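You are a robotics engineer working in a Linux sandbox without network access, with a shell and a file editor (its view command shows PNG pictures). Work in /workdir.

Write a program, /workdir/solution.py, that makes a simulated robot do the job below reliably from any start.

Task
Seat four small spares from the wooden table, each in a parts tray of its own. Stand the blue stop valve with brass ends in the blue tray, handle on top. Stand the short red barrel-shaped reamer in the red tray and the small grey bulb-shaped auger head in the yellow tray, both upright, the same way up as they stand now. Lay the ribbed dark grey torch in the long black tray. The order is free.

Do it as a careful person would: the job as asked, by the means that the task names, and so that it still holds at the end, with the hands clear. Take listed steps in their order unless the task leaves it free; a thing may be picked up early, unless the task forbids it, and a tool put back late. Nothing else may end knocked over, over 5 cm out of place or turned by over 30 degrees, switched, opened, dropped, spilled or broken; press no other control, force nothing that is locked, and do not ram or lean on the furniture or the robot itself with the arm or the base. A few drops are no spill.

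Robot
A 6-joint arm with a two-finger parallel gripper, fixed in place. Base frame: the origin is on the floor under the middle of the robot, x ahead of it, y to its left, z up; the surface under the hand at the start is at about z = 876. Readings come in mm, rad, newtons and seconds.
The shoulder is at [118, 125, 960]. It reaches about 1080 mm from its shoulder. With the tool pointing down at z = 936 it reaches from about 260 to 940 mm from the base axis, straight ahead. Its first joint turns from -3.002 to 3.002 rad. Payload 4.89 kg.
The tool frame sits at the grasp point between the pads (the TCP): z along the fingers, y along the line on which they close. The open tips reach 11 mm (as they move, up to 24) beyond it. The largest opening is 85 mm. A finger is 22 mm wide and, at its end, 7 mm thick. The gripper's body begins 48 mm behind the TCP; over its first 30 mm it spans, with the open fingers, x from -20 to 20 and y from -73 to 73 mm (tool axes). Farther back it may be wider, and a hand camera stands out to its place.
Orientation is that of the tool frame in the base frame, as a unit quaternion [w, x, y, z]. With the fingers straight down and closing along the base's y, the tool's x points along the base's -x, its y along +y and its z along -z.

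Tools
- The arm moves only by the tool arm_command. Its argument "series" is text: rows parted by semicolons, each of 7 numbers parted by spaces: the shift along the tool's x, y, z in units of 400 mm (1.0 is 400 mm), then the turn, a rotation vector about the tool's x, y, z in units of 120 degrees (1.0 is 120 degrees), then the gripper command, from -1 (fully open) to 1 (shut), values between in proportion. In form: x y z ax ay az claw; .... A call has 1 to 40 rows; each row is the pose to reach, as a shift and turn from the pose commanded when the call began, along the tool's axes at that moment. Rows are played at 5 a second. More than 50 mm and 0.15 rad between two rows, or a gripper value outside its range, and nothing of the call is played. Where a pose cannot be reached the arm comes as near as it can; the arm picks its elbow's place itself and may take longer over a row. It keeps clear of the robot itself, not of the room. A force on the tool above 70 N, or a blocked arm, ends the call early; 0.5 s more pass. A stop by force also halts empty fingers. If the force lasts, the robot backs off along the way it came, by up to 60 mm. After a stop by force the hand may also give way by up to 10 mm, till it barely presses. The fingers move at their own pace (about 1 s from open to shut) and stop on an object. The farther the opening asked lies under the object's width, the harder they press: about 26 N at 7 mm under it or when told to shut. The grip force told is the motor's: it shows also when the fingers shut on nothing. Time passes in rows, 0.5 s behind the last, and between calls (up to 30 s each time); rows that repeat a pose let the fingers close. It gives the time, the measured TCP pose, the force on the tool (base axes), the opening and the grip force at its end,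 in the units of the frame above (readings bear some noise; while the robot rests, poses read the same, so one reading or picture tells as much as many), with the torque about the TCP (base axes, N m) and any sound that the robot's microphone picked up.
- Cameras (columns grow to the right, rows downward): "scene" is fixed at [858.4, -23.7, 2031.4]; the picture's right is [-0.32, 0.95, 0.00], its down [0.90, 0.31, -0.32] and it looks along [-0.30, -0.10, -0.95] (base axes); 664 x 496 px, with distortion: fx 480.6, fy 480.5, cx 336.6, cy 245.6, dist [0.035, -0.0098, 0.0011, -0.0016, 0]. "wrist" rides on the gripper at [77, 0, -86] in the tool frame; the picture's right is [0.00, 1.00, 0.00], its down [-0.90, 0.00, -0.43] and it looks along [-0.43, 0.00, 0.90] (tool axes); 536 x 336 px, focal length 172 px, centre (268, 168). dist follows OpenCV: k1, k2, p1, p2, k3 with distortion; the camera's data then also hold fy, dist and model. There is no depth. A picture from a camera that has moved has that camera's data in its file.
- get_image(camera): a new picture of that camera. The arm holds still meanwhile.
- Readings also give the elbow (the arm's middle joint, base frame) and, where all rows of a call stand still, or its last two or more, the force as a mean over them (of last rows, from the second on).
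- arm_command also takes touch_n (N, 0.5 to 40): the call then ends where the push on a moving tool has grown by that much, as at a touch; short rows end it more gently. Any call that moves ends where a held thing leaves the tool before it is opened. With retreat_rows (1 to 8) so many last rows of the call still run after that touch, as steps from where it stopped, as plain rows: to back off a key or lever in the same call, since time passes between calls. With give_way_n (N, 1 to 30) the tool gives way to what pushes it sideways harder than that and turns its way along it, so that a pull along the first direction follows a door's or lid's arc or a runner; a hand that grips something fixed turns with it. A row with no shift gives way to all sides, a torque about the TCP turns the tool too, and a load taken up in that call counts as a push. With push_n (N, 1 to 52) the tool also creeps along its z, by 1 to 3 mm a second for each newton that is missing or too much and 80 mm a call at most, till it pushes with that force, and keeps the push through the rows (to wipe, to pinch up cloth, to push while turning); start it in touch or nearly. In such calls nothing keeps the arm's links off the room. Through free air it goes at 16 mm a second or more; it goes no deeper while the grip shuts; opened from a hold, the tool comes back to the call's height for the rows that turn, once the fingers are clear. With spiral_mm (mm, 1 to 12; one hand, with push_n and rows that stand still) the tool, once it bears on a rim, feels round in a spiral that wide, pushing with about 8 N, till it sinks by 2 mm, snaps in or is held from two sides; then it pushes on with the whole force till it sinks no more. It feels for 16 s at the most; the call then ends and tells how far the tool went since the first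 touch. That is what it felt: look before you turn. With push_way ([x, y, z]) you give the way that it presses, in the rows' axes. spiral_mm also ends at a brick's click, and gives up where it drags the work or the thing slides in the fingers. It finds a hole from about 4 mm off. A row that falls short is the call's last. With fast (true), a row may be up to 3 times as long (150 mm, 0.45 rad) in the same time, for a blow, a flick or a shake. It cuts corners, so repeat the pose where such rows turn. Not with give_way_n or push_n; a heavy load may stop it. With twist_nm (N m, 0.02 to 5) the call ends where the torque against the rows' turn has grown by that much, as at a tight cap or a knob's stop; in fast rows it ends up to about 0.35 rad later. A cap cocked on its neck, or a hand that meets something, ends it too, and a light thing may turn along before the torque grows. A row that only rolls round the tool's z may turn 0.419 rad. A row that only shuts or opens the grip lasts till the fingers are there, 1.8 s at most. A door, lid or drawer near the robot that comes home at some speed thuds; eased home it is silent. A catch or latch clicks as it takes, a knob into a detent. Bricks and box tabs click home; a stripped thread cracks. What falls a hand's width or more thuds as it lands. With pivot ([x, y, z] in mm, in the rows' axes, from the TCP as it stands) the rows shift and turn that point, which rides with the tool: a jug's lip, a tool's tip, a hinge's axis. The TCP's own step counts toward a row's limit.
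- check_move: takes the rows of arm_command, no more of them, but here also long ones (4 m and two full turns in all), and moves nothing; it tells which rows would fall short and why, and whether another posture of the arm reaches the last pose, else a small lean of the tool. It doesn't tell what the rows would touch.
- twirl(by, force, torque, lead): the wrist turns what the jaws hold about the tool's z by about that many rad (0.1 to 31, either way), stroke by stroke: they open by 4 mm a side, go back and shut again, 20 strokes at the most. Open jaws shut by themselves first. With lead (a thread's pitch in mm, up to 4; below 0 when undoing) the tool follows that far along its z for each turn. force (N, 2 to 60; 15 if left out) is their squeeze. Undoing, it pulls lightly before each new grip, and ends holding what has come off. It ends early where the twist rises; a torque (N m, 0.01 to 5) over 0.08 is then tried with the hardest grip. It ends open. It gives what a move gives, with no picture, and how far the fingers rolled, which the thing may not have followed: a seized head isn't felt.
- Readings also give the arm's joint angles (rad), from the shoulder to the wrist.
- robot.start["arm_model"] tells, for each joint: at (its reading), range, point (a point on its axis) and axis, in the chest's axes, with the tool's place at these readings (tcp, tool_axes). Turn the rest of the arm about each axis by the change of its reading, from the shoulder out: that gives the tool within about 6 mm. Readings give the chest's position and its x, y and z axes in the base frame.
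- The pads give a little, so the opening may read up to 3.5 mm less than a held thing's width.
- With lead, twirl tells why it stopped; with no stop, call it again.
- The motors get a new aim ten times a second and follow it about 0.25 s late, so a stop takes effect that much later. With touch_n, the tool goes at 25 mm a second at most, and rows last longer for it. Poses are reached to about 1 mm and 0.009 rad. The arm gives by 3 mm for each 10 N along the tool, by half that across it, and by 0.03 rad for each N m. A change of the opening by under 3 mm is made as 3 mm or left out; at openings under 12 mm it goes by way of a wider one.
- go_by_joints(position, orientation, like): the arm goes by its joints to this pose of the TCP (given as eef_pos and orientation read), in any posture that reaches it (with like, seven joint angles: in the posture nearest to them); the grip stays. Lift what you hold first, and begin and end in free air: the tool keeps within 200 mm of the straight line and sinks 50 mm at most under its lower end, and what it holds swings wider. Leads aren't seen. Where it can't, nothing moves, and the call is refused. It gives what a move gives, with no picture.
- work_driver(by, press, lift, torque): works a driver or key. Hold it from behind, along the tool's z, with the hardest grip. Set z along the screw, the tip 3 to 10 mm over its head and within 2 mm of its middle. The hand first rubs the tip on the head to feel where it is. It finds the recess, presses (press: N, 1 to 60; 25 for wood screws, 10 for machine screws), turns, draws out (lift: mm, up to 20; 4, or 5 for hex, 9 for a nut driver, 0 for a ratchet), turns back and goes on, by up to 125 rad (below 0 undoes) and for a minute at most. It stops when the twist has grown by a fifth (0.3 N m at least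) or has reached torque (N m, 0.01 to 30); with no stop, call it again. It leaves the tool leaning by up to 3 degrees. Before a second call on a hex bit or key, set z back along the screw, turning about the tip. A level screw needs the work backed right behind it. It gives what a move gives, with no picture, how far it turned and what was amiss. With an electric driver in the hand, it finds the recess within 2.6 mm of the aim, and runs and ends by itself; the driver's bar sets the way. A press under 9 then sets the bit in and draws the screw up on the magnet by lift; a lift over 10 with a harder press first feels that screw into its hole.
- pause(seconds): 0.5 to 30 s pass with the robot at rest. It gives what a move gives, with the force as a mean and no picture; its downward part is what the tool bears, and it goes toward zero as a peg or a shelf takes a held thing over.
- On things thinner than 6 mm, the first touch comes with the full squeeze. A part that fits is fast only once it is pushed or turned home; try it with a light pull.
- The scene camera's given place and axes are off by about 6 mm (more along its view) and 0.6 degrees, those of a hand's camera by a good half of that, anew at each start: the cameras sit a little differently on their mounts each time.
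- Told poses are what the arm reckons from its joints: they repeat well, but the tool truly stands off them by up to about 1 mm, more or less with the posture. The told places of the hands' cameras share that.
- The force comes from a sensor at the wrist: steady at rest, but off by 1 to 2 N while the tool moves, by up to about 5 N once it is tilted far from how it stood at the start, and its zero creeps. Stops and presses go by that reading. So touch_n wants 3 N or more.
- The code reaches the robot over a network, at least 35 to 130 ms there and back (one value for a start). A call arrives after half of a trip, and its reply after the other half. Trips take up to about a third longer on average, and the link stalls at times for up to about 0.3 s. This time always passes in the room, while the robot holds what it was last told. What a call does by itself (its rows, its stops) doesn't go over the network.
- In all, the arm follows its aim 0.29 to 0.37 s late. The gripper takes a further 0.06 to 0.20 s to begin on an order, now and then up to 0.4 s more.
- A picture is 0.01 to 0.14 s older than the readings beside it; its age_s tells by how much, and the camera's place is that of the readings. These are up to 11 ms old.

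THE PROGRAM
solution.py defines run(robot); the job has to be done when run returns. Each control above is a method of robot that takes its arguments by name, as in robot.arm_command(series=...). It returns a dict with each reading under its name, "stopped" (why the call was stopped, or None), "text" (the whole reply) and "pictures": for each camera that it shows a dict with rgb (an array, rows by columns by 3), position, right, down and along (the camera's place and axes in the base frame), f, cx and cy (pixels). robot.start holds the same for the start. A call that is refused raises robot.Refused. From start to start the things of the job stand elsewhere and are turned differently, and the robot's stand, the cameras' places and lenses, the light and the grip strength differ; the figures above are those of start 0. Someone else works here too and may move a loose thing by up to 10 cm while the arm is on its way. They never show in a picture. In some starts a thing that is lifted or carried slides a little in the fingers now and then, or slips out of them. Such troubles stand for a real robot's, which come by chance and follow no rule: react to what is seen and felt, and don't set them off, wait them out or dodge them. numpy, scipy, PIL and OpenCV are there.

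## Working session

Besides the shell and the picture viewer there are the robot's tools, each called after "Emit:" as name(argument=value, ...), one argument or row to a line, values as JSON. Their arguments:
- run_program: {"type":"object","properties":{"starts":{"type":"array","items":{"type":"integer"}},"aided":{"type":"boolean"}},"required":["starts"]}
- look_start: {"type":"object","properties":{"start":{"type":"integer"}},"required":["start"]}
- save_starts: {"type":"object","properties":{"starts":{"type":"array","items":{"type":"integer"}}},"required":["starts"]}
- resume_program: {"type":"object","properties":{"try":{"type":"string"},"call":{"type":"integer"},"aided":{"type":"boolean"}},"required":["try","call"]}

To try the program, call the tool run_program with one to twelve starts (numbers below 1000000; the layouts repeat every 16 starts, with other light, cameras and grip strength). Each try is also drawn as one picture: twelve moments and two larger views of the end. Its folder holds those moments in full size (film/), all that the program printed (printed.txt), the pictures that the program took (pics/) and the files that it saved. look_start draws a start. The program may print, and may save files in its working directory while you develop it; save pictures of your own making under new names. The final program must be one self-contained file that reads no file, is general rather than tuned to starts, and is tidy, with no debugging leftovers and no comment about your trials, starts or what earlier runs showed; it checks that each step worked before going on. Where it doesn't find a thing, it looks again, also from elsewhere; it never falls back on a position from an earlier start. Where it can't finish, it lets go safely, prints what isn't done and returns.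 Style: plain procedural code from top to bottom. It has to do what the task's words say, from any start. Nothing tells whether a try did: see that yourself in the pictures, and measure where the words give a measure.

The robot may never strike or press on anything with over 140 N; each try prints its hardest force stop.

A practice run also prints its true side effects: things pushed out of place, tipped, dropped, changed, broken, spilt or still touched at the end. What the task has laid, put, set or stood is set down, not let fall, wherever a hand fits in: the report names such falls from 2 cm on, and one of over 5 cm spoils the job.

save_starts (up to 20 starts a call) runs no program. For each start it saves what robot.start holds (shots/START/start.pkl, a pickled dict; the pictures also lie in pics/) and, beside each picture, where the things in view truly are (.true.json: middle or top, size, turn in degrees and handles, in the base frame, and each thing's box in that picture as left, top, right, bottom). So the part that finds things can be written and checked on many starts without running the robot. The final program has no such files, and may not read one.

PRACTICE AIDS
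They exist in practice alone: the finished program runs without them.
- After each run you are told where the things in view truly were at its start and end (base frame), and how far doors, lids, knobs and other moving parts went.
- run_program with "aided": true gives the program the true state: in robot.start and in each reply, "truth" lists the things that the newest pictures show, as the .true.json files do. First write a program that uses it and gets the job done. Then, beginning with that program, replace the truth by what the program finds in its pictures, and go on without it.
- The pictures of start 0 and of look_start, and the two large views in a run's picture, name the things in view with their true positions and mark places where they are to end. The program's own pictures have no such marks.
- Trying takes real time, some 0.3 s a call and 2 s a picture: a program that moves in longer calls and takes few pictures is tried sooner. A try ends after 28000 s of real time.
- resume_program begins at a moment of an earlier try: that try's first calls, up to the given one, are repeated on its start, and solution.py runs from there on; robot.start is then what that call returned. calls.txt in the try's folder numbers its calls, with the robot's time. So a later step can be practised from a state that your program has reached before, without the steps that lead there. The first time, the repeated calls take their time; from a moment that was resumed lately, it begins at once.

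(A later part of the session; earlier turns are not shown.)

```bash
cd /workdir; cat dev/p3_plan.py
```

```text
# ---------------------------------------------------------------- the arm and the hand

CAMERA = np.array([77.0, 0.0, -86.0])
FULL_OPENING = 85.0
GRIP_MARGIN = 20.0
TIGHT_MARGIN = 9.0


def tool_axes(pose):
    """A pose is (x, y, z, yaw, pitch, roll). Pitch leans the fingers towards the yaw; roll tips the closing line."""
    pose = np.asarray(pose)
    return turn(2, pose[..., 3]) @ turn(0, pose[..., 5]) @ turn(1, -pose[..., 4]) @ np.diag([-1.0, 1.0, -1.0])


def attitude(axes):
    """Yaw, pitch and roll of the given tool axes."""
    yaw = np.arctan2(-axes[..., 0, 1], axes[..., 1, 1])
    return np.stack([yaw, np.arctan2(-axes[..., 2, 0], -axes[..., 2, 2]), np.arcsin(np.clip(axes[..., 2, 1], -1, 1))], -1)


def carried(poses, points):
    """Points given in the tool's axes, in the base frame at each pose."""
    return points @ np.swapaxes(tool_axes(poses), -1, -2) + poses[..., None, :3]


def arm_sizes(start):
    """The link lengths of the arm, from its model."""
    model = start["arm_model"]
    points, axes = np.array(model["point"]), np.array(model["axis"])
    tcp, along = np.array(model["tcp"]), np.array(model["tool_axes"])[:, 2]
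    hand = (tcp - points[5]) @ along
    wrist = tcp - hand * along

    def across(a, b):
        return np.linalg.norm(np.cross(b - a, axes[1]))

    return SimpleNamespace(shoulder=points[0] + start["chest position"], hand=hand, side=(wrist - points[0]) @ axes[1],
                           upper=across(points[1], points[3]), fore=across(points[3], points[4]),
                           link=across(points[4], wrist), roll_limit=model["range"][6][1] - 0.12)


def posture(arm, poses):
    """For each pose: whether the arm reaches it with ease, and the middles of its wrist joints."""
    axes = tool_axes(poses)
    wrist = poses[:, :3] - arm.hand * axes[..., 2] - arm.shoulder
    radius = np.maximum(np.hypot(wrist[:, 0], wrist[:, 1]), arm.side + 1)
    swing = np.arctan2(wrist[:, 1], wrist[:, 0]) - np.arcsin(arm.side / radius)
    normal = np.c_[-np.sin(swing), np.cos(swing), 0 * swing]
    link = np.cross(axes[..., 2], normal)
    link /= np.linalg.norm(link, axis=1, keepdims=True) + 1e-9
    second = wrist - arm.link * link
    first = second - arm.side * normal
    elbow = np.arccos(np.clip(((first ** 2).sum(1) - arm.upper ** 2 - arm.fore ** 2) / (2 * arm.upper * arm.fore), -1, 1))
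    roll = np.arctan2((np.cross(-link, axes[..., 0]) * axes[..., 2]).sum(1), -(link * axes[..., 0]).sum(1))
    roll = swing - poses[:, 3] + wrap(roll - swing + poses[:, 3])
    easy = ((elbow > 0.35) & (elbow < 2.6) & (abs(roll) < arm.roll_limit) & (radius > 290)
            & (np.hypot(poses[:, 0], poses[:, 1]) > 290) & (abs((axes[..., 2] * normal).sum(1)) < 0.9))
    return easy, np.stack([wrist, second, first], 1) + arm.shoulder


def tip_reach(opening):
    """How far the fingertips stand beyond the TCP at this opening."""
    return np.sqrt(57.2 ** 2 - (opening / 2 - 5.4) ** 2) - 32.5


def hand_blocks(opening):
    """The fingers, their links and the palm as boxes in the tool's axes."""
    half, tip = opening / 2, tip_reach(opening)
    finger = [((-11, 11), (half, half + 8), (tip - 14, tip)),
              ((-11, 11), (half, half + 17), (tip - 40, tip - 16)),
              ((-18, 18), (half, half + 31), (tip - 62, tip - 44)),
              ((-20, 20), (0, max(half + 31, 66)), (-90, -50))]
    return finger + [(x, (-y[1], -y[0]), z) for x, y, z in finger]


def hand_points(opening):
    """Points on the outside of the hand, its camera and the last link, in the tool's axes."""
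    points = []
    for spans in hand_blocks(opening) + [((42, 95), (-24, 24), (-112, -82))]:
        box = grid(*(np.linspace(low, high, int((high - low) / 12) + 2) for low, high in spans))
        points.append(box[(box[:, 2] == spans[2][1]) | np.isin(box[:, 0], spans[0]) & (box[:, 2] == spans[2][0])])
    return np.vstack(points + [ring(2, -70, 43, 20)] + [ring(2, level, 55, 24) for level in range(-82, -260, -24)])


# ---------------------------------------------------------------- the height map

MAP_CORNER = np.array([50.0, -1150.0])
MAP_SHAPE = (430, 650)
CELL = 3.0
BARE = -1000.0
MARGINS = np.array([0.0, 3, 6, 9, 12, 18, 24])
JOINT_RADIUS = 63


def cells(points):
    index = np.clip(np.rint((points[..., :2] - MAP_CORNER) / CELL), 0, np.array(MAP_SHAPE) - 1).astype(int)
    return index[..., 0], index[..., 1]


def widened(image, radius):
    side = 2 * int(round(radius / CELL)) + 1
    return cv2.dilate(image, cv2.getStructuringElement(cv2.MORPH_ELLIPSE, (side, side)))


def relief(thing):
    """The thing's own height map."""
    image = np.full(MAP_SHAPE, BARE, np.float32)
    pieces = [points @ thing.axes.T + thing.at for _, points in MODELS[thing.name].pieces]
    for points in sorted(pieces, key=lambda piece: piece[:, 2].max()):
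        fill_hull(image, ((points[:, :2] - MAP_CORNER) / CELL)[:, ::-1], float(points[:, 2].max()))
    return image


def map_points(world, points):
    """Enter new surface points; they replace what was known there, but for tall things, which may overhang."""
    seen = np.full(MAP_SHAPE, BARE, np.float32)
    np.maximum.at(seen, cells(points), np.float32(points[:, 2]))
    seen = np.where(seen > BARE, seen, cv2.erode(cv2.dilate(seen, np.ones((3, 3))), np.ones((3, 3))))
    keep = (seen == BARE) | (world.heights > np.maximum(seen, TABLE + 115))
    world.heights = np.where(keep, world.heights, seen)


def forget(heights, thing, level=BARE):
    """Take the thing's own surface out of a height map."""
    top = outline(thing)[:, 2].max()
    heights[(widened(relief(thing), 12) > BARE) & (heights < top + 15)] = level


def obstacles(world, without=None):
    """Heights of all that stands on the table, widened by each of the margins and by a joint's radius."""
    for thing in world.things.values():
        forget(world.heights, thing)
    heights = np.where(world.heights > TABLE + 9, world.heights, np.float32(BARE))
    for thing in world.things.values():
        if thing.name != without:
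            own = relief(thing)
            if thing.name in TRAYS:
                own[own < TABLE + TRAYS[thing.name].floor + 1] = BARE
                own[own > BARE] = TABLE + TRAYS[thing.name].height
            heights = np.maximum(heights, own)
    return np.stack([widened(heights, radius) for radius in (*MARGINS, JOINT_RADIUS)], -1)


def room(world, maps, poses, points, floor=TABLE):
    """The free space round the tool's points at each pose, up to 24; negative in a clash or out of reach."""
    easy, joints = posture(world.arm, poses)
    result = np.full(len(poses), -1000.0)
    for chunk in np.array_split(np.flatnonzero(easy), 1 + easy.sum() // 300) if easy.any() else ():
        where = carried(poses[chunk], points)
        gaps = np.maximum(MARGINS, where[..., 2:] - maps[cells(where)][..., :-1]).min(-1)
        over_floor = np.where(points[:, 2] > -30, 24, where[..., 2] - floor).min(1)
        under = np.maximum(maps[cells(joints[chunk])][..., -1], TABLE)
        over_joints = (joints[chunk, :, 2] - JOINT_RADIUS - under).min(1)
        result[chunk] = np.minimum(gaps.min(1) - 0.3 * (gaps <= 0).sum(1), np.minimum(over_floor, over_joints))
    return result


# ---------------------------------------------------------------- planning

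def bearing(point):
    return np.arctan2(point[1], point[0])


def raised(poses, height):
    return poses + np.multiply.outer(height, [0, 0, 1, 0, 0, 0])


def withdrawn(poses, height):
    """The poses drawn back to this much higher, in the plane that lies between the fingers."""
    way = (turn(2, poses[..., 3]) @ turn(0, poses[..., 5]))[..., 2]
    return poses + np.concatenate([way * height / way[..., 2:], 0 * way], -1)


def sidestep(poses, distance):
    return poses + np.concatenate([tool_axes(poses)[..., 1] * distance, 0 * poses[..., :3]], -1)


def crowding(space):
    return np.maximum(18 - space, 0) ** 2 / 10


def plan_look(world, point, distance, lowest, side):
    """A pose from which the hand's camera, off in the direction `side`, sees the point clear of the fingers."""
    options = grid(bearing(point) + np.arange(-180, 151, 15) * DEG, np.array([-34, -26, -18, -10, 0, 12]) * DEG, [0], (1, 1.15, 1.3))
    poses = np.c_[np.zeros((len(options), 3)), options[:, :3]]
    axes = tool_axes(poses)
    rays = axes @ [-np.sin(10 * DEG), 0, np.cos(10 * DEG)]
    poses[:, :3] = point - rays * distance * options[:, 3:] - axes @ CAMERA
    maps, hand = obstacles(world), hand_points(FULL_OPENING)
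    space = np.min([room(world, maps, sidestep(poses, step), hand) for step in (-32, 32)], axis=0)
    cost = (2 * (24 - space) + 50 * np.linalg.norm(rays + side / np.linalg.norm(side), axis=1) + 60 * options[:, 3]
            + 2 * abs(poses[:, 3] - world.pose[3]) + np.maximum(lowest - poses[:, 2], 0))
    return poses[cost.argmin()] if space[cost.argmin()] > 10 else None


def axes_in_hand(part, poses):
    """The part's axes in those of the tool, once the pads have squared it up."""
    how = PARTS[part.name].rests[part.state]
    axes = part.axes if how.period else turn(2, poses[..., 3]) @ how.axes
    return np.swapaxes(tool_axes(poses * [1, 1, 1, 1, 1, 0]), -1, -2) @ axes


def grip_poses(part, grip):
    """The poses from which the grip can be taken, and for each how much shallower it is than at best."""
    middle = part.at + part.axes @ grip.point
    yaws, rolls = bearing(middle) + np.arange(-180, 180, 10) * DEG, [0]
    if grip.closing is not None:
        line = part.axes[:, grip.closing]
        yaws = np.arctan2(-line[0], line[1]) + np.arange(-2, 3) * np.pi
        rolls = np.array([-24, -18, -12, -8, -4, 0, 4, 8, 12, 18, 24] if part.state else [-12, -8, -4, 0, 4, 8, 12]) * DEG
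    pitches = np.arange(-70, 56, 5) if part.state else np.arange(-35, 26, 5)
    yaw, pitch, roll, tip = grid(yaws, pitches * DEG, rolls, grip.tips).T
    poses = np.c_[np.tile(middle, (len(yaw), 1)), yaw, pitch, roll]
    tip = tip + 11 * abs(np.sin(pitch)) + (grip.width / 2 + 8) * abs(np.sin(roll))
    headroom = middle[2] - part.floor - tip
    depth = np.clip(headroom / np.cos(pitch), 8 if part.state else -4, 24)
    poses[:, :3] += tool_axes(poses)[..., 2] * (depth - tip_reach(grip.width))[:, None]
    poses[:, 2] += np.maximum(depth * np.cos(pitch) - headroom, 0)
    return poses, tip - grip.tips[0]


def plan_grip(world, maps, part):
    """The best grip on the part, or None. For a fallen part, grips by which it can be righted come first."""
    rests, plans = PARTS[part.name].rests, []
    how = rests[part.state]
    for (rank, grip), margin in itertools.product(enumerate(how.grips), (GRIP_MARGIN, TIGHT_MARGIN)):
        poses, shallow = grip_poses(part, grip)
        lift = max(outline(part)[:, 2].max() - part.floor - grip.tips[0] + 14, 45)
        space = room(world, maps, poses, hand_points(grip.width + margin), part.floor)
        space[~posture(world.arm, withdrawn(poses, lift))[0]] = -1000
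        _, pitch, roll = attitude(rests[how.then].axes @ np.swapaxes(axes_in_hand(part, poses), -1, -2)).T
        rights = (pitch > -66 * DEG) & (pitch < 51 * DEG) & (abs(roll) < 5 * DEG) & (space > 3)
        lean = np.where(pitch > 0, 14, 6) * pitch ** 2 + 6 * poses[:, 4] ** 2
        cost = (crowding(space) + 0.5 * shallow + 20 * abs(poses[:, 5]) + 0.7 * abs(poses[:, 3] - world.pose[3])
                + np.where(rights, lean, 40 + 20 * abs(poses[:, 4])) + 8 * rank + GRIP_MARGIN - margin)
        for failed in world.failed:
            if np.linalg.norm(failed.pose[:3] - part.at) < 60:
                cost += 25 * (space < failed.space + 3) + 25 * (abs(poses[:, 3:] - failed.pose[3:]).sum(1) < 12 * DEG)
        k = cost.argmin()
        plans.append(SimpleNamespace(pose=poses[k], lift=lift, grip=grip, opening=grip.width + margin, rights=rights[k],
                                     space=space[k], cost=cost[k]))
    return min((plan for plan in plans if plan.space > -4), key=lambda plan: plan.cost, default=None)


def load_points(held):
    return corners(held.name)[::2] @ held.axes.T + held.at


def plan_set_down(world, maps, spots, state, floor):
    """Ways of setting the held part down in the given rest at one of the spots (x, y, cost), the best first."""
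    held = world.held
    _, pitch, roll = attitude(PARTS[held.name].rests[state].axes @ held.axes.T)
    standing = placed(held.name, state, 0, 0, 0, floor)
    lift = outline(standing)[:, 2].max() - floor + 20
    points, plans = np.vstack([hand_points(held.width + GRIP_MARGIN), load_points(held)]), []
    for yaw in bearing(spots[0]) + np.arange(-180, 180, 15) * DEG:
        poses = np.c_[spots[:, :2], np.tile([standing.at[2], yaw, pitch, roll], (len(spots), 1))]
        poses[:, :3] -= tool_axes(poses[0]) @ held.at
        space = room(world, maps, poses, points, floor)
        space[~posture(world.arm, raised(poses, 125))[0]] = -1000
        cost = crowding(space) + spots[:, 2] + 0.7 * abs(yaw - world.pose[3])
        k = cost.argmin()
        axes = tool_axes(poses[k]) @ held.axes @ standing.axes.T
        part = placed(held.name, state, *spots[k, :2], bearing(axes[:, 0]), floor)
        plans.append(SimpleNamespace(pose=poses[k], lift=lift, part=part, space=space[k], cost=cost[k]))
    return sorted((plan for plan in plans if plan.space > 5), key=lambda plan: plan.cost)


def tray_spots(box):
    offsets = grid(np.arange(-40, 41, 10), np.arange(-40, 41, 10), [0])
    return np.c_[(offsets @ box.axes.T + box.at)[:, :2], 0.12 * np.linalg.norm(offsets, axis=1)]


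def table_spots(world, maps):
    """Places where the table was seen to be bare, with a cost that grows near other things and far from the hand."""
    bare = cv2.blur(np.float32(abs(world.heights - TABLE) < 7), (41, 41))
    clearance = CELL * cv2.distanceTransform(np.uint8(maps[..., 0] < TABLE + 15), cv2.DIST_L2, 5)
    spots = grid(range(420, 800, 25), range(-700, 500, 25))
    spots = spots[(bare[cells(spots)] > 0.25) & (clearance[cells(spots)] > 55) & (np.linalg.norm(spots, axis=1) < 800)]
    cost = 0.03 * np.linalg.norm(spots - world.pose[:2], axis=1) - 0.25 * np.minimum(clearance[cells(spots)], 120)
    return np.c_[spots, cost][np.argsort(cost)[:70]]


def plan_stopover(world, maps):
    """Where to set the held part down on the table: righted if it can be, else so that the next grip can right it."""
    held, spots = world.held, table_spots(world, maps)
    if not len(spots):
        return None
    plans = plan_set_down(world, maps, spots, PARTS[held.name].rests[held.state].then, TABLE)
    if plans:
        return plans[0]
    plans = plan_set_down(world, maps, spots, held.state, TABLE)
    grips = [plan_grip(world, maps, plan.part) for plan in plans]
    costs = [plan.cost + (grip.cost if grip else 200) for plan, grip in zip(plans, grips)]
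    return plans[np.argmin(costs)] if plans else None


def path_rows(corners_of_path, step):
    """Poses along straight legs, easing in and out of each leg."""
    rows = []
    for a, b in zip(corners_of_path, corners_of_path[1:]):
        length = max(np.linalg.norm(b[:3] - a[:3]) / step, abs(b[3:] - a[3:]).sum() / 0.14)
        if length > 0.01:
            share = np.linspace(0, 1, int(1.3 * length) + 3)[1:, None]
            rows.extend(a + (b - a) * (0.4 * share + 0.6 * share ** 2 * (3 - 2 * share)))
    return np.array(rows or corners_of_path[-1:])


def ways(start, goal):
    """Ways to choose from, by their corners: straight, higher up and nearer to the base, or low till near the goal."""
    for height, radius in itertools.product((0, 1010, 1040, 1070, 1110, 1160, 1220), (2000, 900, 820, 740, 660)):
        inner = [np.r_[end[:2] * min(1, radius / np.hypot(*end[:2])), max(end[2], height), end[3:]] for end in (start, goal)]
        yield [start, *inner, goal]
    distance = apart(start, goal)
    for lift, left in itertools.product((0, 20, 45), (130, 160, 190, 230, 280, 340)):
        if left < distance and start[2] + lift < goal[2] < TABLE + 200:
            foot, top = (goal + (start - goal) * rest_of_way / distance for rest_of_way in (left, left - 35))
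            foot[2], top[2] = start[2] + lift, goal[2]
            yield [start, raised(start, lift), foot, top, goal]


def plan_path(world, goal):
    """The corners of a short, clear way to the goal. A part is carried no higher than it has to be."""
    maps, start = np.maximum(obstacles(world), TABLE), world.pose
    points = hand_points(max(world.opening, world.reply["width"]))
    if world.held:
        load = load_points(world.held)
        points = np.vstack([points, load, load - world.held.sag * UP @ world.axes])

    def cost(path):
        rows = path_rows(path, 15)
        nearness = np.min([np.linalg.norm((rows - end) * [1, 1, 1, 100, 100, 100], axis=1) for end in (start, goal)], axis=0)
        lack = np.minimum(3 + nearness / 3, 24) - room(world, maps, rows, points)
        length = np.linalg.norm(np.diff(path, axis=0)[:, :3], axis=1).sum()
        return 60 * lack[nearness > 8].max(initial=0) + length + (0.04 * (rows[:, 2] - start[2]).sum() if world.held else 0)

    return min((path for path in ways(start, goal) if world.held or len(path) == 4), key=cost)
```

```bash
cd /workdir; cat dev/p4_act.py
```

```text
# ---------------------------------------------------------------- moving

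class Setback(Exception):
    """A step did not work; it has to be tried afresh."""


def out_of_time(world):
    return world.reply["time"] > world.deadline


def take_reading(world, reply):
    w, x, y, z = reply["orientation"]
    world.reply = reply
    world.axes = Rotation.from_quat([x, y, z, w]).as_matrix()
    world.pose = np.r_[reply["eef_pos"], attitude(world.axes)]
    near = reply["joint angles"][0] - reply["joint angles"][6]
    world.pose[3] = near + wrap(world.pose[3] - near)


def play(world, rows, **options):
    """Play poses as rows; returns why the arm stopped early, or None."""
    claw = 1 - 2 * world.opening / FULL_OPENING
    rows = np.vstack([rows, rows[-1]])
    for chunk in np.array_split(rows, 1 + (len(rows) - 1) // 40):
        shifts = (chunk[:, :3] - world.pose[:3]) @ world.axes / 400
        turns = Rotation.from_matrix(world.axes.T @ tool_axes(chunk)).as_rotvec() / (120 * DEG)
        series = "; ".join(" ".join(f"{value:.5f}" for value in (*row, claw)) for row in np.c_[shifts, turns])
        take_reading(world, world.robot.arm_command(series=series, **options))
        if world.reply["stopped"] or np.linalg.norm(world.pose[:3] - chunk[-1, :3]) > 12:
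            return world.reply["stopped"] or "it fell short"
    return None


def set_opening(world, opening):
    world.opening = min(opening, FULL_OPENING)
    play(world, world.pose[None])


def check_hold(world, rows, stopped):
    """Make sure that the part is still held as it was; if it is gone, note where along the rows to look for it."""
    held = world.held
    if not held or (abs(world.reply["width"] - held.width) < 5 and "left the tool" not in (stopped or "")):
        return
    set_opening(world, 0)
    if world.reply["width"] > 5:
        held.width, held.sag = world.reply["width"], 35
        raise Setback("it slid in the fingers")
    way = rows[:np.linalg.norm(rows[:, :3] - world.pose[:3], axis=1).argmin() + 1, :3]
    behind = np.linalg.norm((way - way[-1])[:, :2], axis=1)
    world.places[held.name] = [way[abs(behind - 55).argmin()]] if stopped else list(way)
    world.fallen.add(held.name)
    world.held = None
    raise Setback("it slipped out of the fingers")


def move(world, path, step=40):
    """Follow a path through free air; the hand has to arrive, and with what it holds."""
    rows = path_rows(path, step)
    stopped = play(world, rows)
    check_hold(world, rows, stopped)
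    if stopped:
        raise Setback(f"the arm did not arrive ({stopped})")


def travel(world, goal):
    move(world, plan_path(world, goal), 35 if world.held else 45)


def feel_down(world, goal, step, force):
    """Go straight to the goal in even steps; returns whether a touch ended the way."""
    share = np.linspace(0, 1, int(np.linalg.norm(goal[:3] - world.pose[:3]) / step) + 2)[1:, None]
    rows = world.pose + (goal - world.pose) * share
    stopped = play(world, rows, touch_n=force)
    check_hold(world, rows, stopped)
    return bool(stopped)


def back_off(world):
    """Bring the empty hand straight up, out from among the things; by the joints if it is stuck."""
    for height in (60, 40, 20):
        goal = raised(world.pose, height)
        if posture(world.arm, goal[None])[0][0] and not play(world, path_rows([world.pose, goal], 15)):
            return
    if not posture(world.arm, world.pose[None])[0][0] and np.hypot(*world.pose[:2]) < 600:
        start = world.robot.start
        take_reading(world, world.robot.go_by_joints(position=list(start["eef_pos"]), orientation=list(start["orientation"]),
                                                     like=list(start["joint angles"])))


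# ---------------------------------------------------------------- looking

def hand_view(world):
    """A picture from the hand's camera, with the hand and what it holds blanked out."""
    view = make_view(world.robot.get_image(camera="wrist")["pictures"]["wrist"], world.mount)
    clear = np.ones(view.rgb.shape[:2], np.float32)
    solids = [grid(*spans) for spans in hand_blocks(world.reply["width"]) + [((-38, 38), (-42, 42), (-80, -62))]]
    for points in solids + ([load_points(world.held)] if world.held else []):
        fill_hull(clear, project(view, carried(world.pose, points)), 0.0)
    return blanked(view, cv2.erode(clear, np.ones((7, 7))))


def scene_view(world):
    return make_view(world.robot.get_image(camera="scene")["pictures"]["scene"])


def look(world, point, distance=240, lowest=0, side=UP):
    """Two views of the point, side by side, which also go into the height map; none if it is out of reach."""
    pose = plan_look(world, point, distance, lowest, side)
    if pose is None:
        return []
    half = min(0.09 * distance, 30)
    first, second = sorted((sidestep(pose, step) for step in (-half, half)), key=lambda p: np.linalg.norm(p - world.pose))
    travel(world, first)
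    if world.opening < FULL_OPENING:
        set_opening(world, FULL_OPENING)
    views = [hand_view(world)]
    move(world, [world.pose, second])
    views.append(hand_view(world))
    views[0].points = stereo_points(*views)
    map_points(world, views[0].points)
    return views


def polar(radius, degrees):
    return np.array([radius * np.cos(degrees * DEG), radius * np.sin(degrees * DEG), TABLE])


def survey(world):
    """Look over the work space from high up and set the hand's camera right; returns the pairs of views."""
    stations = [(470, 12), (470, -20), (500, -52), (830, -42), (830, -15), (830, 12)]
    if bearing(world.pose) < -0.3:
        stations = stations[2::-1] + stations[:2:-1]
    pairs = []
    for station in stations:
        try:
            pairs.append([packed(view) for view in look(world, polar(*station), 390, 1170)])
        except (Setback, world.robot.Refused):
            back_off(world)
    pairs = [pair for pair in pairs if pair]
    views = [view for pair in pairs for view in pair] + [hand_view(world)]
    world.mount = finger_offset(views[::-1], world.pose[:3], world.axes, world.reply["width"])
    for view in views:
        view.at = view.at + world.mount @ view.axes
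    world.heights[:] = BARE
    for view, _ in pairs:
        map_points(world, view.points + world.mount @ view.axes)
    world.clutter = world.heights.copy()
    return pairs


def share_of(heights, low, high):
    return np.mean((heights > TABLE + low) & (heights < TABLE + high)) if len(heights) else 0.0


def weighed(world, things, points=np.zeros((0, 3))):
    """The things that the heights allow, the likeliest first; `points` are surface points from their own views.

    A part that was met before is likelier near its last place, and as a new bump on what was bare table.
    """
    allowed = []
    for thing in things:
        here = cells(thing.at + grid(range(-12, 13, 3), range(-12, 13, 3), [0]))
        around = cells(thing.at + grid(range(-150, 151, 6), range(-150, 151, 6), [0]))
        under = points[np.linalg.norm(points[:, :2] - thing.at[:2], axis=1) < 14, 2]
        if not (thing.name in PARTS and holder(world.things, thing.at)):
            on_table = share_of(world.heights[around], -7, 7) > 0.02 and 320 < np.hypot(*thing.at[:2]) < 1120
            if not on_table or share_of(world.heights[here], np.ptp(outline(thing)[:, 2]) + 20, 1000) > 0.3:
                continue
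            was_bare = share_of(world.clutter[here], -12, 12)
            if len(under) > 60 and share_of(under, -10, 7) > 0.7:
                thing.score -= 0.15
            elif was_bare > 0.7 and share_of(under, 12, 110) > 0.5:
                thing.score += 0.1
            elif was_bare < 0.3 and thing.name in world.met:
                thing.score -= 0.12
        if thing.name in world.met:
            thing.score -= max(apart(thing.at, world.places[thing.name][0]) - 150, 0) / 2000
        allowed.append(thing)
    return sorted(allowed, key=lambda thing: -thing.score)


def overview(world, name, views, states=(0,)):
    """Poses of the thing that fit views from high up."""
    middle, radius = (views[0].at, 330) if views[0].at[2] < TABLE + 600 else (polar(650, -12), 700)
    return search(name, views, world.things if name in PARTS else {}, middle, radius, 5 if name in PARTS else 2, states)


def leads(world, found):
    """Those of the poses that are likely and lie apart, the best first."""
    distinct = []
    for thing in weighed(world, found):
        if all(apart(thing.at, other.at) > 40 for other in distinct):
            distinct.append(thing)
    return distinct


def take_stock(world):
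    """Note where the trays and then the parts seem to be."""
    groups = survey(world) + [[scene_view(world)]]
    for names in (TRAYS, PARTS):
        found = []
        for group in groups:
            views = [unpacked(view) for view in group]
            found += [thing for name in names for thing in overview(world, name, views)]
        for name in names:
            likely = leads(world, [thing for thing in found if thing.name == name])
            world.places[name] = [thing.at for thing in likely[:4]]
            if likely and likely[0].score > MODELS[name].sure:
                world.things[name] = likely[0]


def update_trays(world, views):
    """Follow the trays that lie under these views; returns the names of those that were seen well."""
    seen = []
    for name in TRAYS:
        old = world.things.get(name)
        if old and beyond_walls(old, views[0].at) < 90:
            new = refine(old, views)
            if new.score < TRAYS[name].sure:
                others = [box for box in search(name, views, {}, old.at, 160, 2) if box.score > new.score + 0.1]
                new = others[0] if others else new
            if new.score > TRAYS[name].sure:
                world.things[name] = new
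                seen.append(name)
    return seen


def stations_near(point):
    """Places that together cover the work space, the nearest first."""
    stations = [polar(radius, degrees) for radius, step in ((430, 24), (630, 16), (830, 12)) for degrees in range(-56, 29, step)]
    return sorted(stations, key=lambda station: apart(station, point))


def find_tray(world, name):
    """Make sure that the tray's place is known, by looking again from other places if need be."""
    for point in world.places[name] + stations_near(world.pose):
        if name in world.things or out_of_time(world):
            break
        views = look(world, np.r_[point[:2], TABLE], 330, 1120)
        found = leads(world, overview(world, name, views)) if views else []
        if found and found[0].score > TRAYS[name].sure:
            world.things[name] = found[0]
    return name in world.things


def close_views(world, point, side=UP):
    views = look(world, np.r_[point[:2], floor_at(world.things, point) + 20], side=side)
    if views:
        update_trays(world, views)
    return [without_rims(view, world.things) for view in views]


def inspect(world, name, point):
    """Look closely at a place; returns the part if it seems to be there or nearby."""
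    model, views = PARTS[name], close_views(world, point)
    if not views:
        return None
    found = weighed(world, search(name, views, world.things, point, 190, 5, range(len(model.rests))), views[0].points)
    if not found or found[0].score < 0.85 * model.sure:
        return None
    best = found[0]
    has_two_ends = model.rests[best.state].period == FULL_TURN
    rivals = [part for part in found if part.score > best.score - 0.07 and apart(part.at, best.at) < 70
              and (part.state != best.state or has_two_ends and abs(wrap(part.yaw - best.yaw)) > 2)]
    if rivals and apart(best.at, point) < 50:
        way = best.axes[:, 2 if best.state else 1] * [1, 1, 0] + [1e-3, 0, 0]
        more = close_views(world, best.at, UP + 0.45 * way / np.linalg.norm(way))
        scores = [refine(part, views + more).score for part in [best] + rivals]
        best = ([best] + rivals)[np.argmax(scores)]
    return best


def places_to_try(world, name):
    """Where to look for the part: where it should be, round about that, where the scene camera hints, then all over."""
    places = world.places[name] or [world.pose[:3]]
    yield from places
    yield from places[0] + ring(2, 0, 130, 5)
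    hints = leads(world, overview(world, name, [scene_view(world)], range(len(PARTS[name].rests))))
    yield from (part.at for part in hints[:2])
    yield from stations_near(places[0])


def locate(world, name):
    """Find the part by close looks, the last of them from straight above it. A weak fit needs more looks."""
    expected = world.things.pop(name, None)
    tried, fitting = [], []
    for point in places_to_try(world, name):
        if any(apart(point, other) < 70 for other in tried):
            continue
        tried.append(point)
        part = inspect(world, name, point)
        if part and apart(part.at, point) > 50:
            tried.append(part.at)
            part = inspect(world, name, part.at)
        if part and apart(part.at, tried[-1]) < 50:
            fitting.append(part)
            if part.score > PARTS[name].sure or expected and expected.state == part.state and apart(expected.at, part.at) < 12:
                break
        if out_of_time(world) or fitting and len(tried) > 5:
            break
    part = max(fitting, key=lambda part: part.score, default=None)
    if part:
        world.things[name], world.places[name] = part, [part.at]
        if name not in world.met:
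            forget(world.clutter, part, TABLE)
            world.met.add(name)
    return part


# ---------------------------------------------------------------- the steps

def pick_up(world, part, plan):
    """Come down round the part, close on it and lift it."""
    above = withdrawn(plan.pose, plan.lift)
    if world.pose[2] > above[2] + 30:
        world.opening = plan.opening
    travel(world, above)
    if world.opening != plan.opening:
        set_opening(world, plan.opening)
    seen = refine(part, [without_rims(hand_view(world), world.things)])
    moved = seen.score < 0.6 * min(part.score, 0.65) or apart(seen.at, part.at) > 9
    if moved and apart(part.at, world.doubted) > 6:
        world.doubted = part.at
        raise Setback("it is no longer where it was seen")
    world.failed.append(plan)
    if feel_down(world, plan.pose, 5, 6) and world.pose[2] - plan.pose[2] > 4:
        raise Setback("the hand touched something on its way down")
    set_opening(world, 0)
    if abs(world.reply["width"] - plan.grip.width) > 6:
        set_opening(world, plan.opening)
        raise Setback("the fingers did not close on it")
    world.failed.clear()
    axes = axes_in_hand(part, plan.pose)
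    at = (part.at + part.axes @ plan.grip.point - world.pose[:3]) @ world.axes - axes @ plan.grip.point
    world.held = SimpleNamespace(name=part.name, state=part.state, at=at * [1, 0, 1], axes=axes, width=world.reply["width"], sag=0)
    forget(world.heights, world.things.pop(part.name))
    move(world, [world.pose, raised(world.pose, 30)], 15)


def set_down(world, plan, way_is_clear):
    """Lower the part till it bears on the floor, open the fingers and leave upwards."""
    held = world.held
    slow = raised(plan.pose, 30 + held.sag)
    if world.pose[2] > slow[2] + 5:
        if way_is_clear:
            move(world, [world.pose, slow], 22)
        elif feel_down(world, slow, 5, 5):
            raise Setback("it touched something on its way down")
    touched = feel_down(world, raised(plan.pose, -8), 2.5, 4)
    if touched and world.pose[2] > plan.pose[2] + 8:
        feel_down(world, raised(plan.pose, -8), 1.5, 5)
    let_go(world)
    world.places[held.name] = [plan.part.at]
    world.things[held.name] = plan.part
    move(world, [world.pose, raised(world.pose, plan.lift)], 15)


def let_go(world):
    held, world.held = world.held, None
    world.fallen.discard(held.name)
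    set_opening(world, held.width + GRIP_MARGIN)


def deliver(world):
    """Set the held part down in its tray, or on the table if it has to be gripped anew first."""
    held = world.held
    name = PARTS[held.name].tray
    tray_floor = TABLE + TRAYS[name].floor
    for _ in range(3):
        box, maps = world.things[name], obstacles(world)
        final = PARTS[held.name].rests[held.state].then == 0
        plans = plan_set_down(world, maps, tray_spots(box), 0, tray_floor) if final else []
        if not plans:
            break
        within = holder(world.things, world.pose[:3]) == name and not held.state
        travel(world, raised(plans[0].pose, held.sag + (25 if within else TABLE + TRAYS[name].height + 25 - tray_floor)))
        seen = within or name in update_trays(world, [hand_view(world)])
        if np.linalg.norm(world.things[name].at - box.at) < 12:
            return set_down(world, plans[0], seen)
    plan = plan_stopover(world, obstacles(world))
    if not plan:
        raise Setback("there is no place to set it down")
    travel(world, raised(plan.pose, held.sag + 34))
    set_down(world, plan, False)


def seat(world, name):
    """Work on the part till a close look shows it seated, or its time is used up. Returns whether it was handled."""
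    world.deadline = min(world.reply["time"] + TIME_FOR_A_PART, TIME_FOR_THE_JOB)
    world.seated.discard(name)
    handled = False
    for _ in range(16):
        try:
            if not world.held:
                part = locate(world, name) if find_tray(world, PARTS[name].tray) else None
                if not part:
                    print(f"{name}: it or its tray was not found")
                    break
                seated = part.state == 0 and holder(world.things, part.at) == PARTS[name].tray
                plan = None if seated and name not in world.fallen else plan_grip(world, obstacles(world, name), part)
                if seated and not (plan and plan.space > 5):
                    world.seated.add(name)
                    break
                if not plan or out_of_time(world):
                    print(f"{name}: there is no {'time' if plan else 'room for the fingers'} left")
                    break
                handled = True
                pick_up(world, part, plan)
            deliver(world)
        except (Setback, world.robot.Refused) as trouble:
            print(f"{name}: {trouble}")
            if not world.held:
                back_off(world)
    put_away(world)
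    return handled


def put_away(world):
    """If a part is still held, lower it onto whatever is under it and let go there."""
    if world.held:
        world.places[world.held.name] = [world.pose[:3]]
        try:
            feel_down(world, raised(world.pose, TABLE + 25 - world.pose[2]), 4, 4)
            let_go(world)
        except Setback as trouble:
            print(f"while letting go: {trouble}")
            put_away(world)
        back_off(world)


def run(robot):
    world = SimpleNamespace(robot=robot, arm=arm_sizes(robot.start), mount=np.zeros(3), opening=FULL_OPENING, held=None,
                            heights=np.full(MAP_SHAPE, BARE, np.float32), things={}, places={}, met=set(), fallen=set(),
                            seated=set(), doubted=np.zeros(3), failed=[], deadline=TIME_FOR_THE_JOB)
    take_reading(world, robot.start)
    take_stock(world)

    # Go round till a round finds nothing left to move, so that all four are seen in place at the end.
    for _ in range(4):
        if not any([seat(world, name) for name in PARTS if world.reply["time"] < TIME_FOR_THE_JOB]):
            break
    back_off(world)
    open_items = [name for name in PARTS if name not in world.seated]
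    print("Not done: " + ", ".join(open_items) if open_items else "All four parts are seated.")
```

```bash
cd /workdir; cat dev/wrap.py; cat dev/x_stress.py; cat dev/lib.py; cat dev/ls.sh; cat dev/t26.py; cat dev/t20.py; cp -r dev dev_v4
```

```text
# ---- dev wrapper
import pickle as _pk, sys as _sys, time as _tm
_TN={'torch':'inspection torch','valve':'blue stop valve','reamer':'hand reamer','auger head':'auger head','blue tray':'25 mm weld cap bin','red tray':'25 mm weld bend bin','yellow tray':'15 mm brass cap bin','black tray':'black accessory tray'}
_L=open('log.txt','w');_D=[];_T={};_W=[None];_N=[0]
np.set_printoptions(precision=1,suppress=True,linewidth=250)
def _log(*a): print(*a,file=_L,flush=True)
_print=print
def print(*a,**k):
    _print(*a,**k)
    if 'file' not in k:_print('PRINT',*a,file=_L,flush=True)
def _fmt(x):
    if isinstance(x,list): return '['+' | '.join(_fmt(y) for y in x[:4])+']'
    if isinstance(x,SimpleNamespace):
        if hasattr(x,'score'):
            t=_T.get(_TN[x.name]);e=(x.at[:2]-t.get('centre',t.get('top'))[:2]) if t else ''
            if t and x.name in PARTS: e=f"{e} z{t['centre'][2]:.0f} t{t['tilt']}"
            return f'{x.name} s{x.state} {x.score:.2f} at {x.at} yaw {np.degrees(x.yaw):.0f} err {e}'
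        if hasattr(x,'pose') and hasattr(x,'space'): return f'pose {x.pose[:3]} {np.degrees(x.pose[3:])} space {x.space:.1f} lift {x.lift:.0f}'
        if hasattr(x,'at') and hasattr(x,'axes') and hasattr(x,'width'): return f'held {x.name} {x.at} {np.degrees(attitude(x.axes.T))}'
        return '.'
    return str(x)
def _trace(n):
    if n not in globals(): return
    f=globals()[n]
    def g(*a,**k):
        r=f(*a,**k);_log('  >',n,*[x for x in a if isinstance(x,str)],_fmt(r));return r
    globals()[n]=g
for _n in('leads','inspect','finger_offset','update_trays'):_trace(_n)
_pu=pick_up
def pick_up(w,part,plan): _log('  > grip',_fmt(plan),'open',plan.opening,'rights',plan.rights);return _pu(w,part,plan)
_sd=set_down
def set_down(w,plan,c): _log('  > set',_fmt(plan),'state',plan.part.state,c);return _sd(w,plan,c)
_search=search
def search(*a,**k):
    r=_search(*a,**k)
    if _sys._getframe(1).f_code.co_name!='overview':_log('  > search',_fmt(r))
    return r
_refine=refine
def refine(*a,**k):
    r=_refine(*a,**k)
    if _sys._getframe(1).f_code.co_name not in('search','<genexpr>','fits','<listcomp>'):_log('  > refine',_fmt(r))
    return r
_tr=take_reading
def take_reading(w,r): _W[0]=w;_tr(w,r)
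def _who():
    f=_sys._getframe(2);o=[]
    while f and f.f_code.co_name!='run':
        if f.f_code.co_name not in('g','play','<genexpr>','<listcomp>'):o.append(f.f_code.co_name)
        f=f.f_back
    return '<'.join(o[:4])
class _R:
    def __init__(s,r): s.r=r;s.start=r.start;s.Refused=r.Refused
    def __getattr__(s,n):
        def g(**k):
            r=getattr(s.r,n)(**k);_N[0]+=1
            for t in r.get('truth') or []:
                if 'centre' in t or t['name'] not in _T or 'top' in _T[t['name']]:_T[t['name']]=t
            if n=='get_image':
                w=_W[0];p=dict(r['pictures'][k['camera']]);who=_who();p['rgb']=cv2.imencode('.png',p['rgb'],[cv2.IMWRITE_PNG_COMPRESSION,1])[1]
                _D.append(dict(n=_N[0],who=who,cam=k['camera'],pic=p,truth=r.get('truth'),pose=w.pose.copy(),axes=w.axes.copy(),width=w.reply['width'],mount=w.mount.copy(),held=w.held and dict(vars(w.held)),things={a:dict(vars(b)) for a,b in w.things.items()}))
                tr=[f"{a}:{t['centre']} y{t['yaw']:.0f} t{t['tilt']}" for t in r.get('truth') or [] for a in PARTS if _TN[a]==t['name'] and np.hypot(*(np.array(t['centre'][:2])-w.pose[:2]))<(250 if k['camera']=='wrist' else 9e9)]
                _log(_N[0],'IMG',k['camera'],who,*tr)
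            elif 'eef_pos' in r:
                _log(_N[0],n[:3],_who(),f"t{r['time']}",r['eef_pos'],'w',r['width'],'g',r['grip_force'],'F',r['ft_force'],(r['stopped'] or '')[:60],*[l[:60] for l in r['text'].split('\n') if not l.startswith(('stopped','joints allow','time','eef','orient','ft_','torque:','width','grip_f','joint','elbow','chest'))])
            return r
        return g
_run=run
def run(robot):
    for t in robot.start.get('truth') or []:_T[t['name']]=t
    try:_run(_R(robot))
    finally:
        _pk.dump(dict(D=_D,heights=_W[0].heights,clutter=getattr(_W[0],'clutter',None),start={k:v for k,v in robot.start.items() if k!='pictures'}),open('data.pkl','wb'))
        _log('cpu',_tm.process_time(),'mem',__import__('resource').getrusage(0).ru_maxrss//1024)
TIME_FOR_THE_JOB=850.0;TIME_FOR_A_PART=300.0

# ---- dev: forced drops while carrying
_play=play;_DR={};_RNG=[None]
_MAXD={'auger head':1,'valve':2,'reamer':1,'torch':1}
def play(world,rows,**o):
    if _RNG[0] is None:_RNG[0]=np.random.default_rng(int(abs(world.robot.start['pictures']['wrist']['rgb'][::7,::7].sum())))
    rng=_RNG[0];h=world.held
    if h and not o and _sys._getframe(2).f_code.co_name=='travel' and 8<len(rows)<38 and _DR.get(h.name,0)<_MAXD[h.name] and rng.random()<(0.9 if not h.state else 0.1):
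        _DR[h.name]=_DR.get(h.name,0)+1
        k=int(rng.integers(int(len(rows)*0.4),len(rows)+1));k=min(k,len(rows)-1);ch=np.vstack([rows,rows[-1],rows[-1],rows[-1]])[:k+3]
        sh=(ch[:,:3]-world.pose[:3])@world.axes/400;tu=Rotation.from_matrix(world.axes.T@tool_axes(ch)).as_rotvec()/(120*DEG)
        claw=np.where(np.arange(len(ch))>=k-1,1-2*(h.width+7)/85,1)
        take_reading(world,world.robot.arm_command(series='; '.join(' '.join(f'{v:.5f}' for v in r) for r in np.c_[sh,tu,claw])))
        _log('DROP',h.name,k,len(rows),rows[k][:3])
        _play(world,world.pose[None])
        return 'the held thing left the tool'
    return _play(world,rows,**o)
_seat=seat;_SE=set()
def seat(world,name):
    if name in _SE: return False
    _SE.add(name);return _seat(world,name)
TIME_FOR_THE_JOB=900.0;TIME_FOR_A_PART=280.0
import sys,pickle,numpy as np,cv2
from types import SimpleNamespace as NS
np.set_printoptions(precision=1,suppress=True,linewidth=200)
G={}
exec(compile(open('/workdir/dev/final.py').read(),'final','exec'),G)
globals().update({k:v for k,v in G.items() if not k.startswith('__')})
TN={'torch':'inspection torch','valve':'blue stop valve','reamer':'hand reamer','auger head':'auger head','blue tray':'25 mm weld cap bin','red tray':'25 mm weld bend bin','yellow tray':'15 mm brass cap bin','black tray':'black accessory tray'}
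def load(r):
    P=pickle.load(open('/workdir/runs/'+r+'/data.pkl','rb'))
    return {d['n']:d for d in P['D']},P
def rgb(d): return cv2.imdecode(d['pic']['rgb'],1)
def truth(d,name,key='centre'):
    for t in d['truth'] or []:
        if t['name']==TN[name] and key in t: return t
def crop(d,pt,half=60,z=4):
    v=make_view(dict(d['pic'],rgb=rgb(d)),d['mount'] if d['cam']=='wrist' else np.zeros(3))
    u=project(v,np.array(pt,float))
    im=cv2.getRectSubPix(v.rgb,(2*half,2*half),tuple(float(x) for x in u))
    return cv2.resize(im,None,fx=z,fy=z,interpolation=cv2.INTER_CUBIC)
def sheet(ims,cols,fn):
    ims=list(ims)
    while len(ims)%cols: ims.append(0*ims[0])
    cv2.imwrite(fn,np.vstack([np.hstack(ims[i:i+cols]) for i in range(0,len(ims),cols)])[...,::-1])
def hview(d):
    w=NS(robot=NS(get_image=lambda camera:{'pictures':{'wrist':dict(d['pic'],rgb=rgb(d))}}),mount=d['mount'],reply={'width':d['width']},pose=d['pose'],held=None)
    return hand_view(w)
TR={'blue tray':(420,-130),'red tray':(420,110),'yellow tray':(670,-370),'black tray':(430,-450)}
def true_trays(r,d):
    s=int(r.split('start')[1])%16;o={}
    for k,c in TR.items():
        t=truth(d,k,'top')
        o[k]=placed(k,0,*t['top'][:2],np.radians(t['yaw']+90),TABLE) if t else placed(k,0,c[0],c[1]+50*(s in(2,5,7,15)),0,TABLE)
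    return o
def true_state(name,t):
    x=t['tilt'];z=t['centre'][2]
    if name=='torch': return 0 if z<935 else None
    if z>930: return None
    if x<5: return 0
    if name=='valve': return {45:1,97:2,98:2,111:3,90:4}.get(x)
    return 2 if x>170 else 1
#!/bin/bash
for r in "$@"; do echo "== $r"; grep -e '> inspect' -e '> grip' -e '> set' -e PRINT -e DROP -e '^cpu' /workdir/runs/$r/log.txt | sed -e 's/inspect auger head auger head/auger/; s/inspect \([a-z]*\) \1/\1/; s/^  > //; s/  */ /g; s/\[ /[/g; s/\.[0-9]\?\([] ]\)/\1/g; s/lift [0-9]* //; s/pose //; s/auger head/auger/; s/rights/r/' | cut -c1-120 | awk '{ if ($0==p) n++; else {if(n)print "  x" n+1; n=0; print}; p=$0}'; done
__name__='x';exec(open('/workdir/dev/t23.py').read())
S=[c for c in C if c['n']!='black tray'][int(sys.argv[1])::4]
def mk(colour,hx,hy,h,front,wall,out):
    xs,ys=(-hx,hx),(-hy,hy)
    return (block(colour,xs,ys,(0,4))+block(colour,xs,(-hy,wall-hy),(0,h))+block(colour,xs,(hy-wall,hy),(0,h))+block(colour,(hx-wall,hx),ys,(0,h))+block(colour,(-hx,wall-hx),ys,(0,front))
      +(block(colour,(-82,hx),(hy,hy+out),(92,97))+block(colour,(-82,hx),(-hy-out,-hy),(92,97)) if out else []))
M={'old':(100.5,100.5,100,42,6.5,0),'fit':(99.5,102.5,98,39,4.5,0),'rib':(99.3,100,100,40.5,3.5,4)}
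E={k:[] for k in M}
for c in S:
    v=cviews(c)
    for k,p in M.items():
        TRAYS[c['n']].pieces=mk(c['n'].split()[0],*p)
        st=np.array(c['true'][:2])+np.clip(c['old']['at'][:2]-c['true'][:2],-7,7)
        o=[refine(placed(c['n'],0,*st,c['true'][2]+q*np.pi/2,TABLE),v) for q in (range(4) if k=='rib' else [0])]
        E[k].append((len(v),abs(o[0].at[:2]-c['true'][:2]).max(),o[0].score,o[0].score-max([x.score for x in o[1:]] or [0])))
for k,e in E.items():
    e=np.array(e)
    for n in(1,2):
        q=e[e[:,0]==n];print(k,n,len(q),'err',np.percentile(q[:,1],[50,90,100]),'score',np.percentile(q[:,2]*100,[0,10,50]),'margin',np.percentile(q[:,3]*100,[0,5,10,50]))
exec(open('/workdir/dev/lib.py').read())
import glob,os
cases=[]
for r in sorted(glob.glob('runs/01[56]*')):
    if not os.path.exists(r+'/data.pkl'): continue
    D,P=load(r[5:]);ds=list(D.values())
    for a,b,c in zip([ds[0]]+ds,ds,ds[1:]):
        pair='close_views' in a['who'] and b['n']==a['n']+2 and 'close_views' in b['who'] and np.linalg.norm(a['pose'][3:]-b['pose'][3:])<.02 and 35<np.linalg.norm(a['pose'][:3]-b['pose'][:3])<50
        if pair or 'deliver' in b['who']:
            cam=np.array(b['pic']['position'])
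            for n in TRAYS:
                t=truth(b,n,'top')
                if t and n in b['things'] and beyond_walls(NS(**b['things'][n]),cam)<90:
                    cases.append(dict(r=r[5:],n=n,ds=[a,b] if pair else [b],true=(*t['top'][:2],np.radians(t['yaw']+90)),old=b['things'][n],new=c['things'][n]))
pickle.dump(cases,open('dev/traycases.pkl','wb'));print(len(cases))
err=lambda c,k:abs(c[k]['at'][:2]-c['true'][:2]).max()
ims=[]
for c in sorted(cases,key=lambda c:err(c,'old')-err(c,'new'))[:6]:
    d=c['ds'][-1];print(c['r'],c['n'],d['n'],d['who'][:30],c['old']['at'],c['new']['at'],round(c['new']['score'],2),np.degrees(c['new']['yaw']),c['true'])
    v=hview(d);im=v.rgb.copy()
    for th,col in((placed(c['n'],0,*c['true'],TABLE),(0,255,0)),(NS(**c['new']),(255,255,255))):
        for _,p in TRAYS[c['n']].pieces[1:]:
            p=p[p[:,2]>10][[0,1,3,2]]@th.axes.T+th.at
            cv2.polylines(im,[np.int32(project(v,p))],True,col,1)
    ims.append(im)
sheet(ims,2,'dev/o.png')
```

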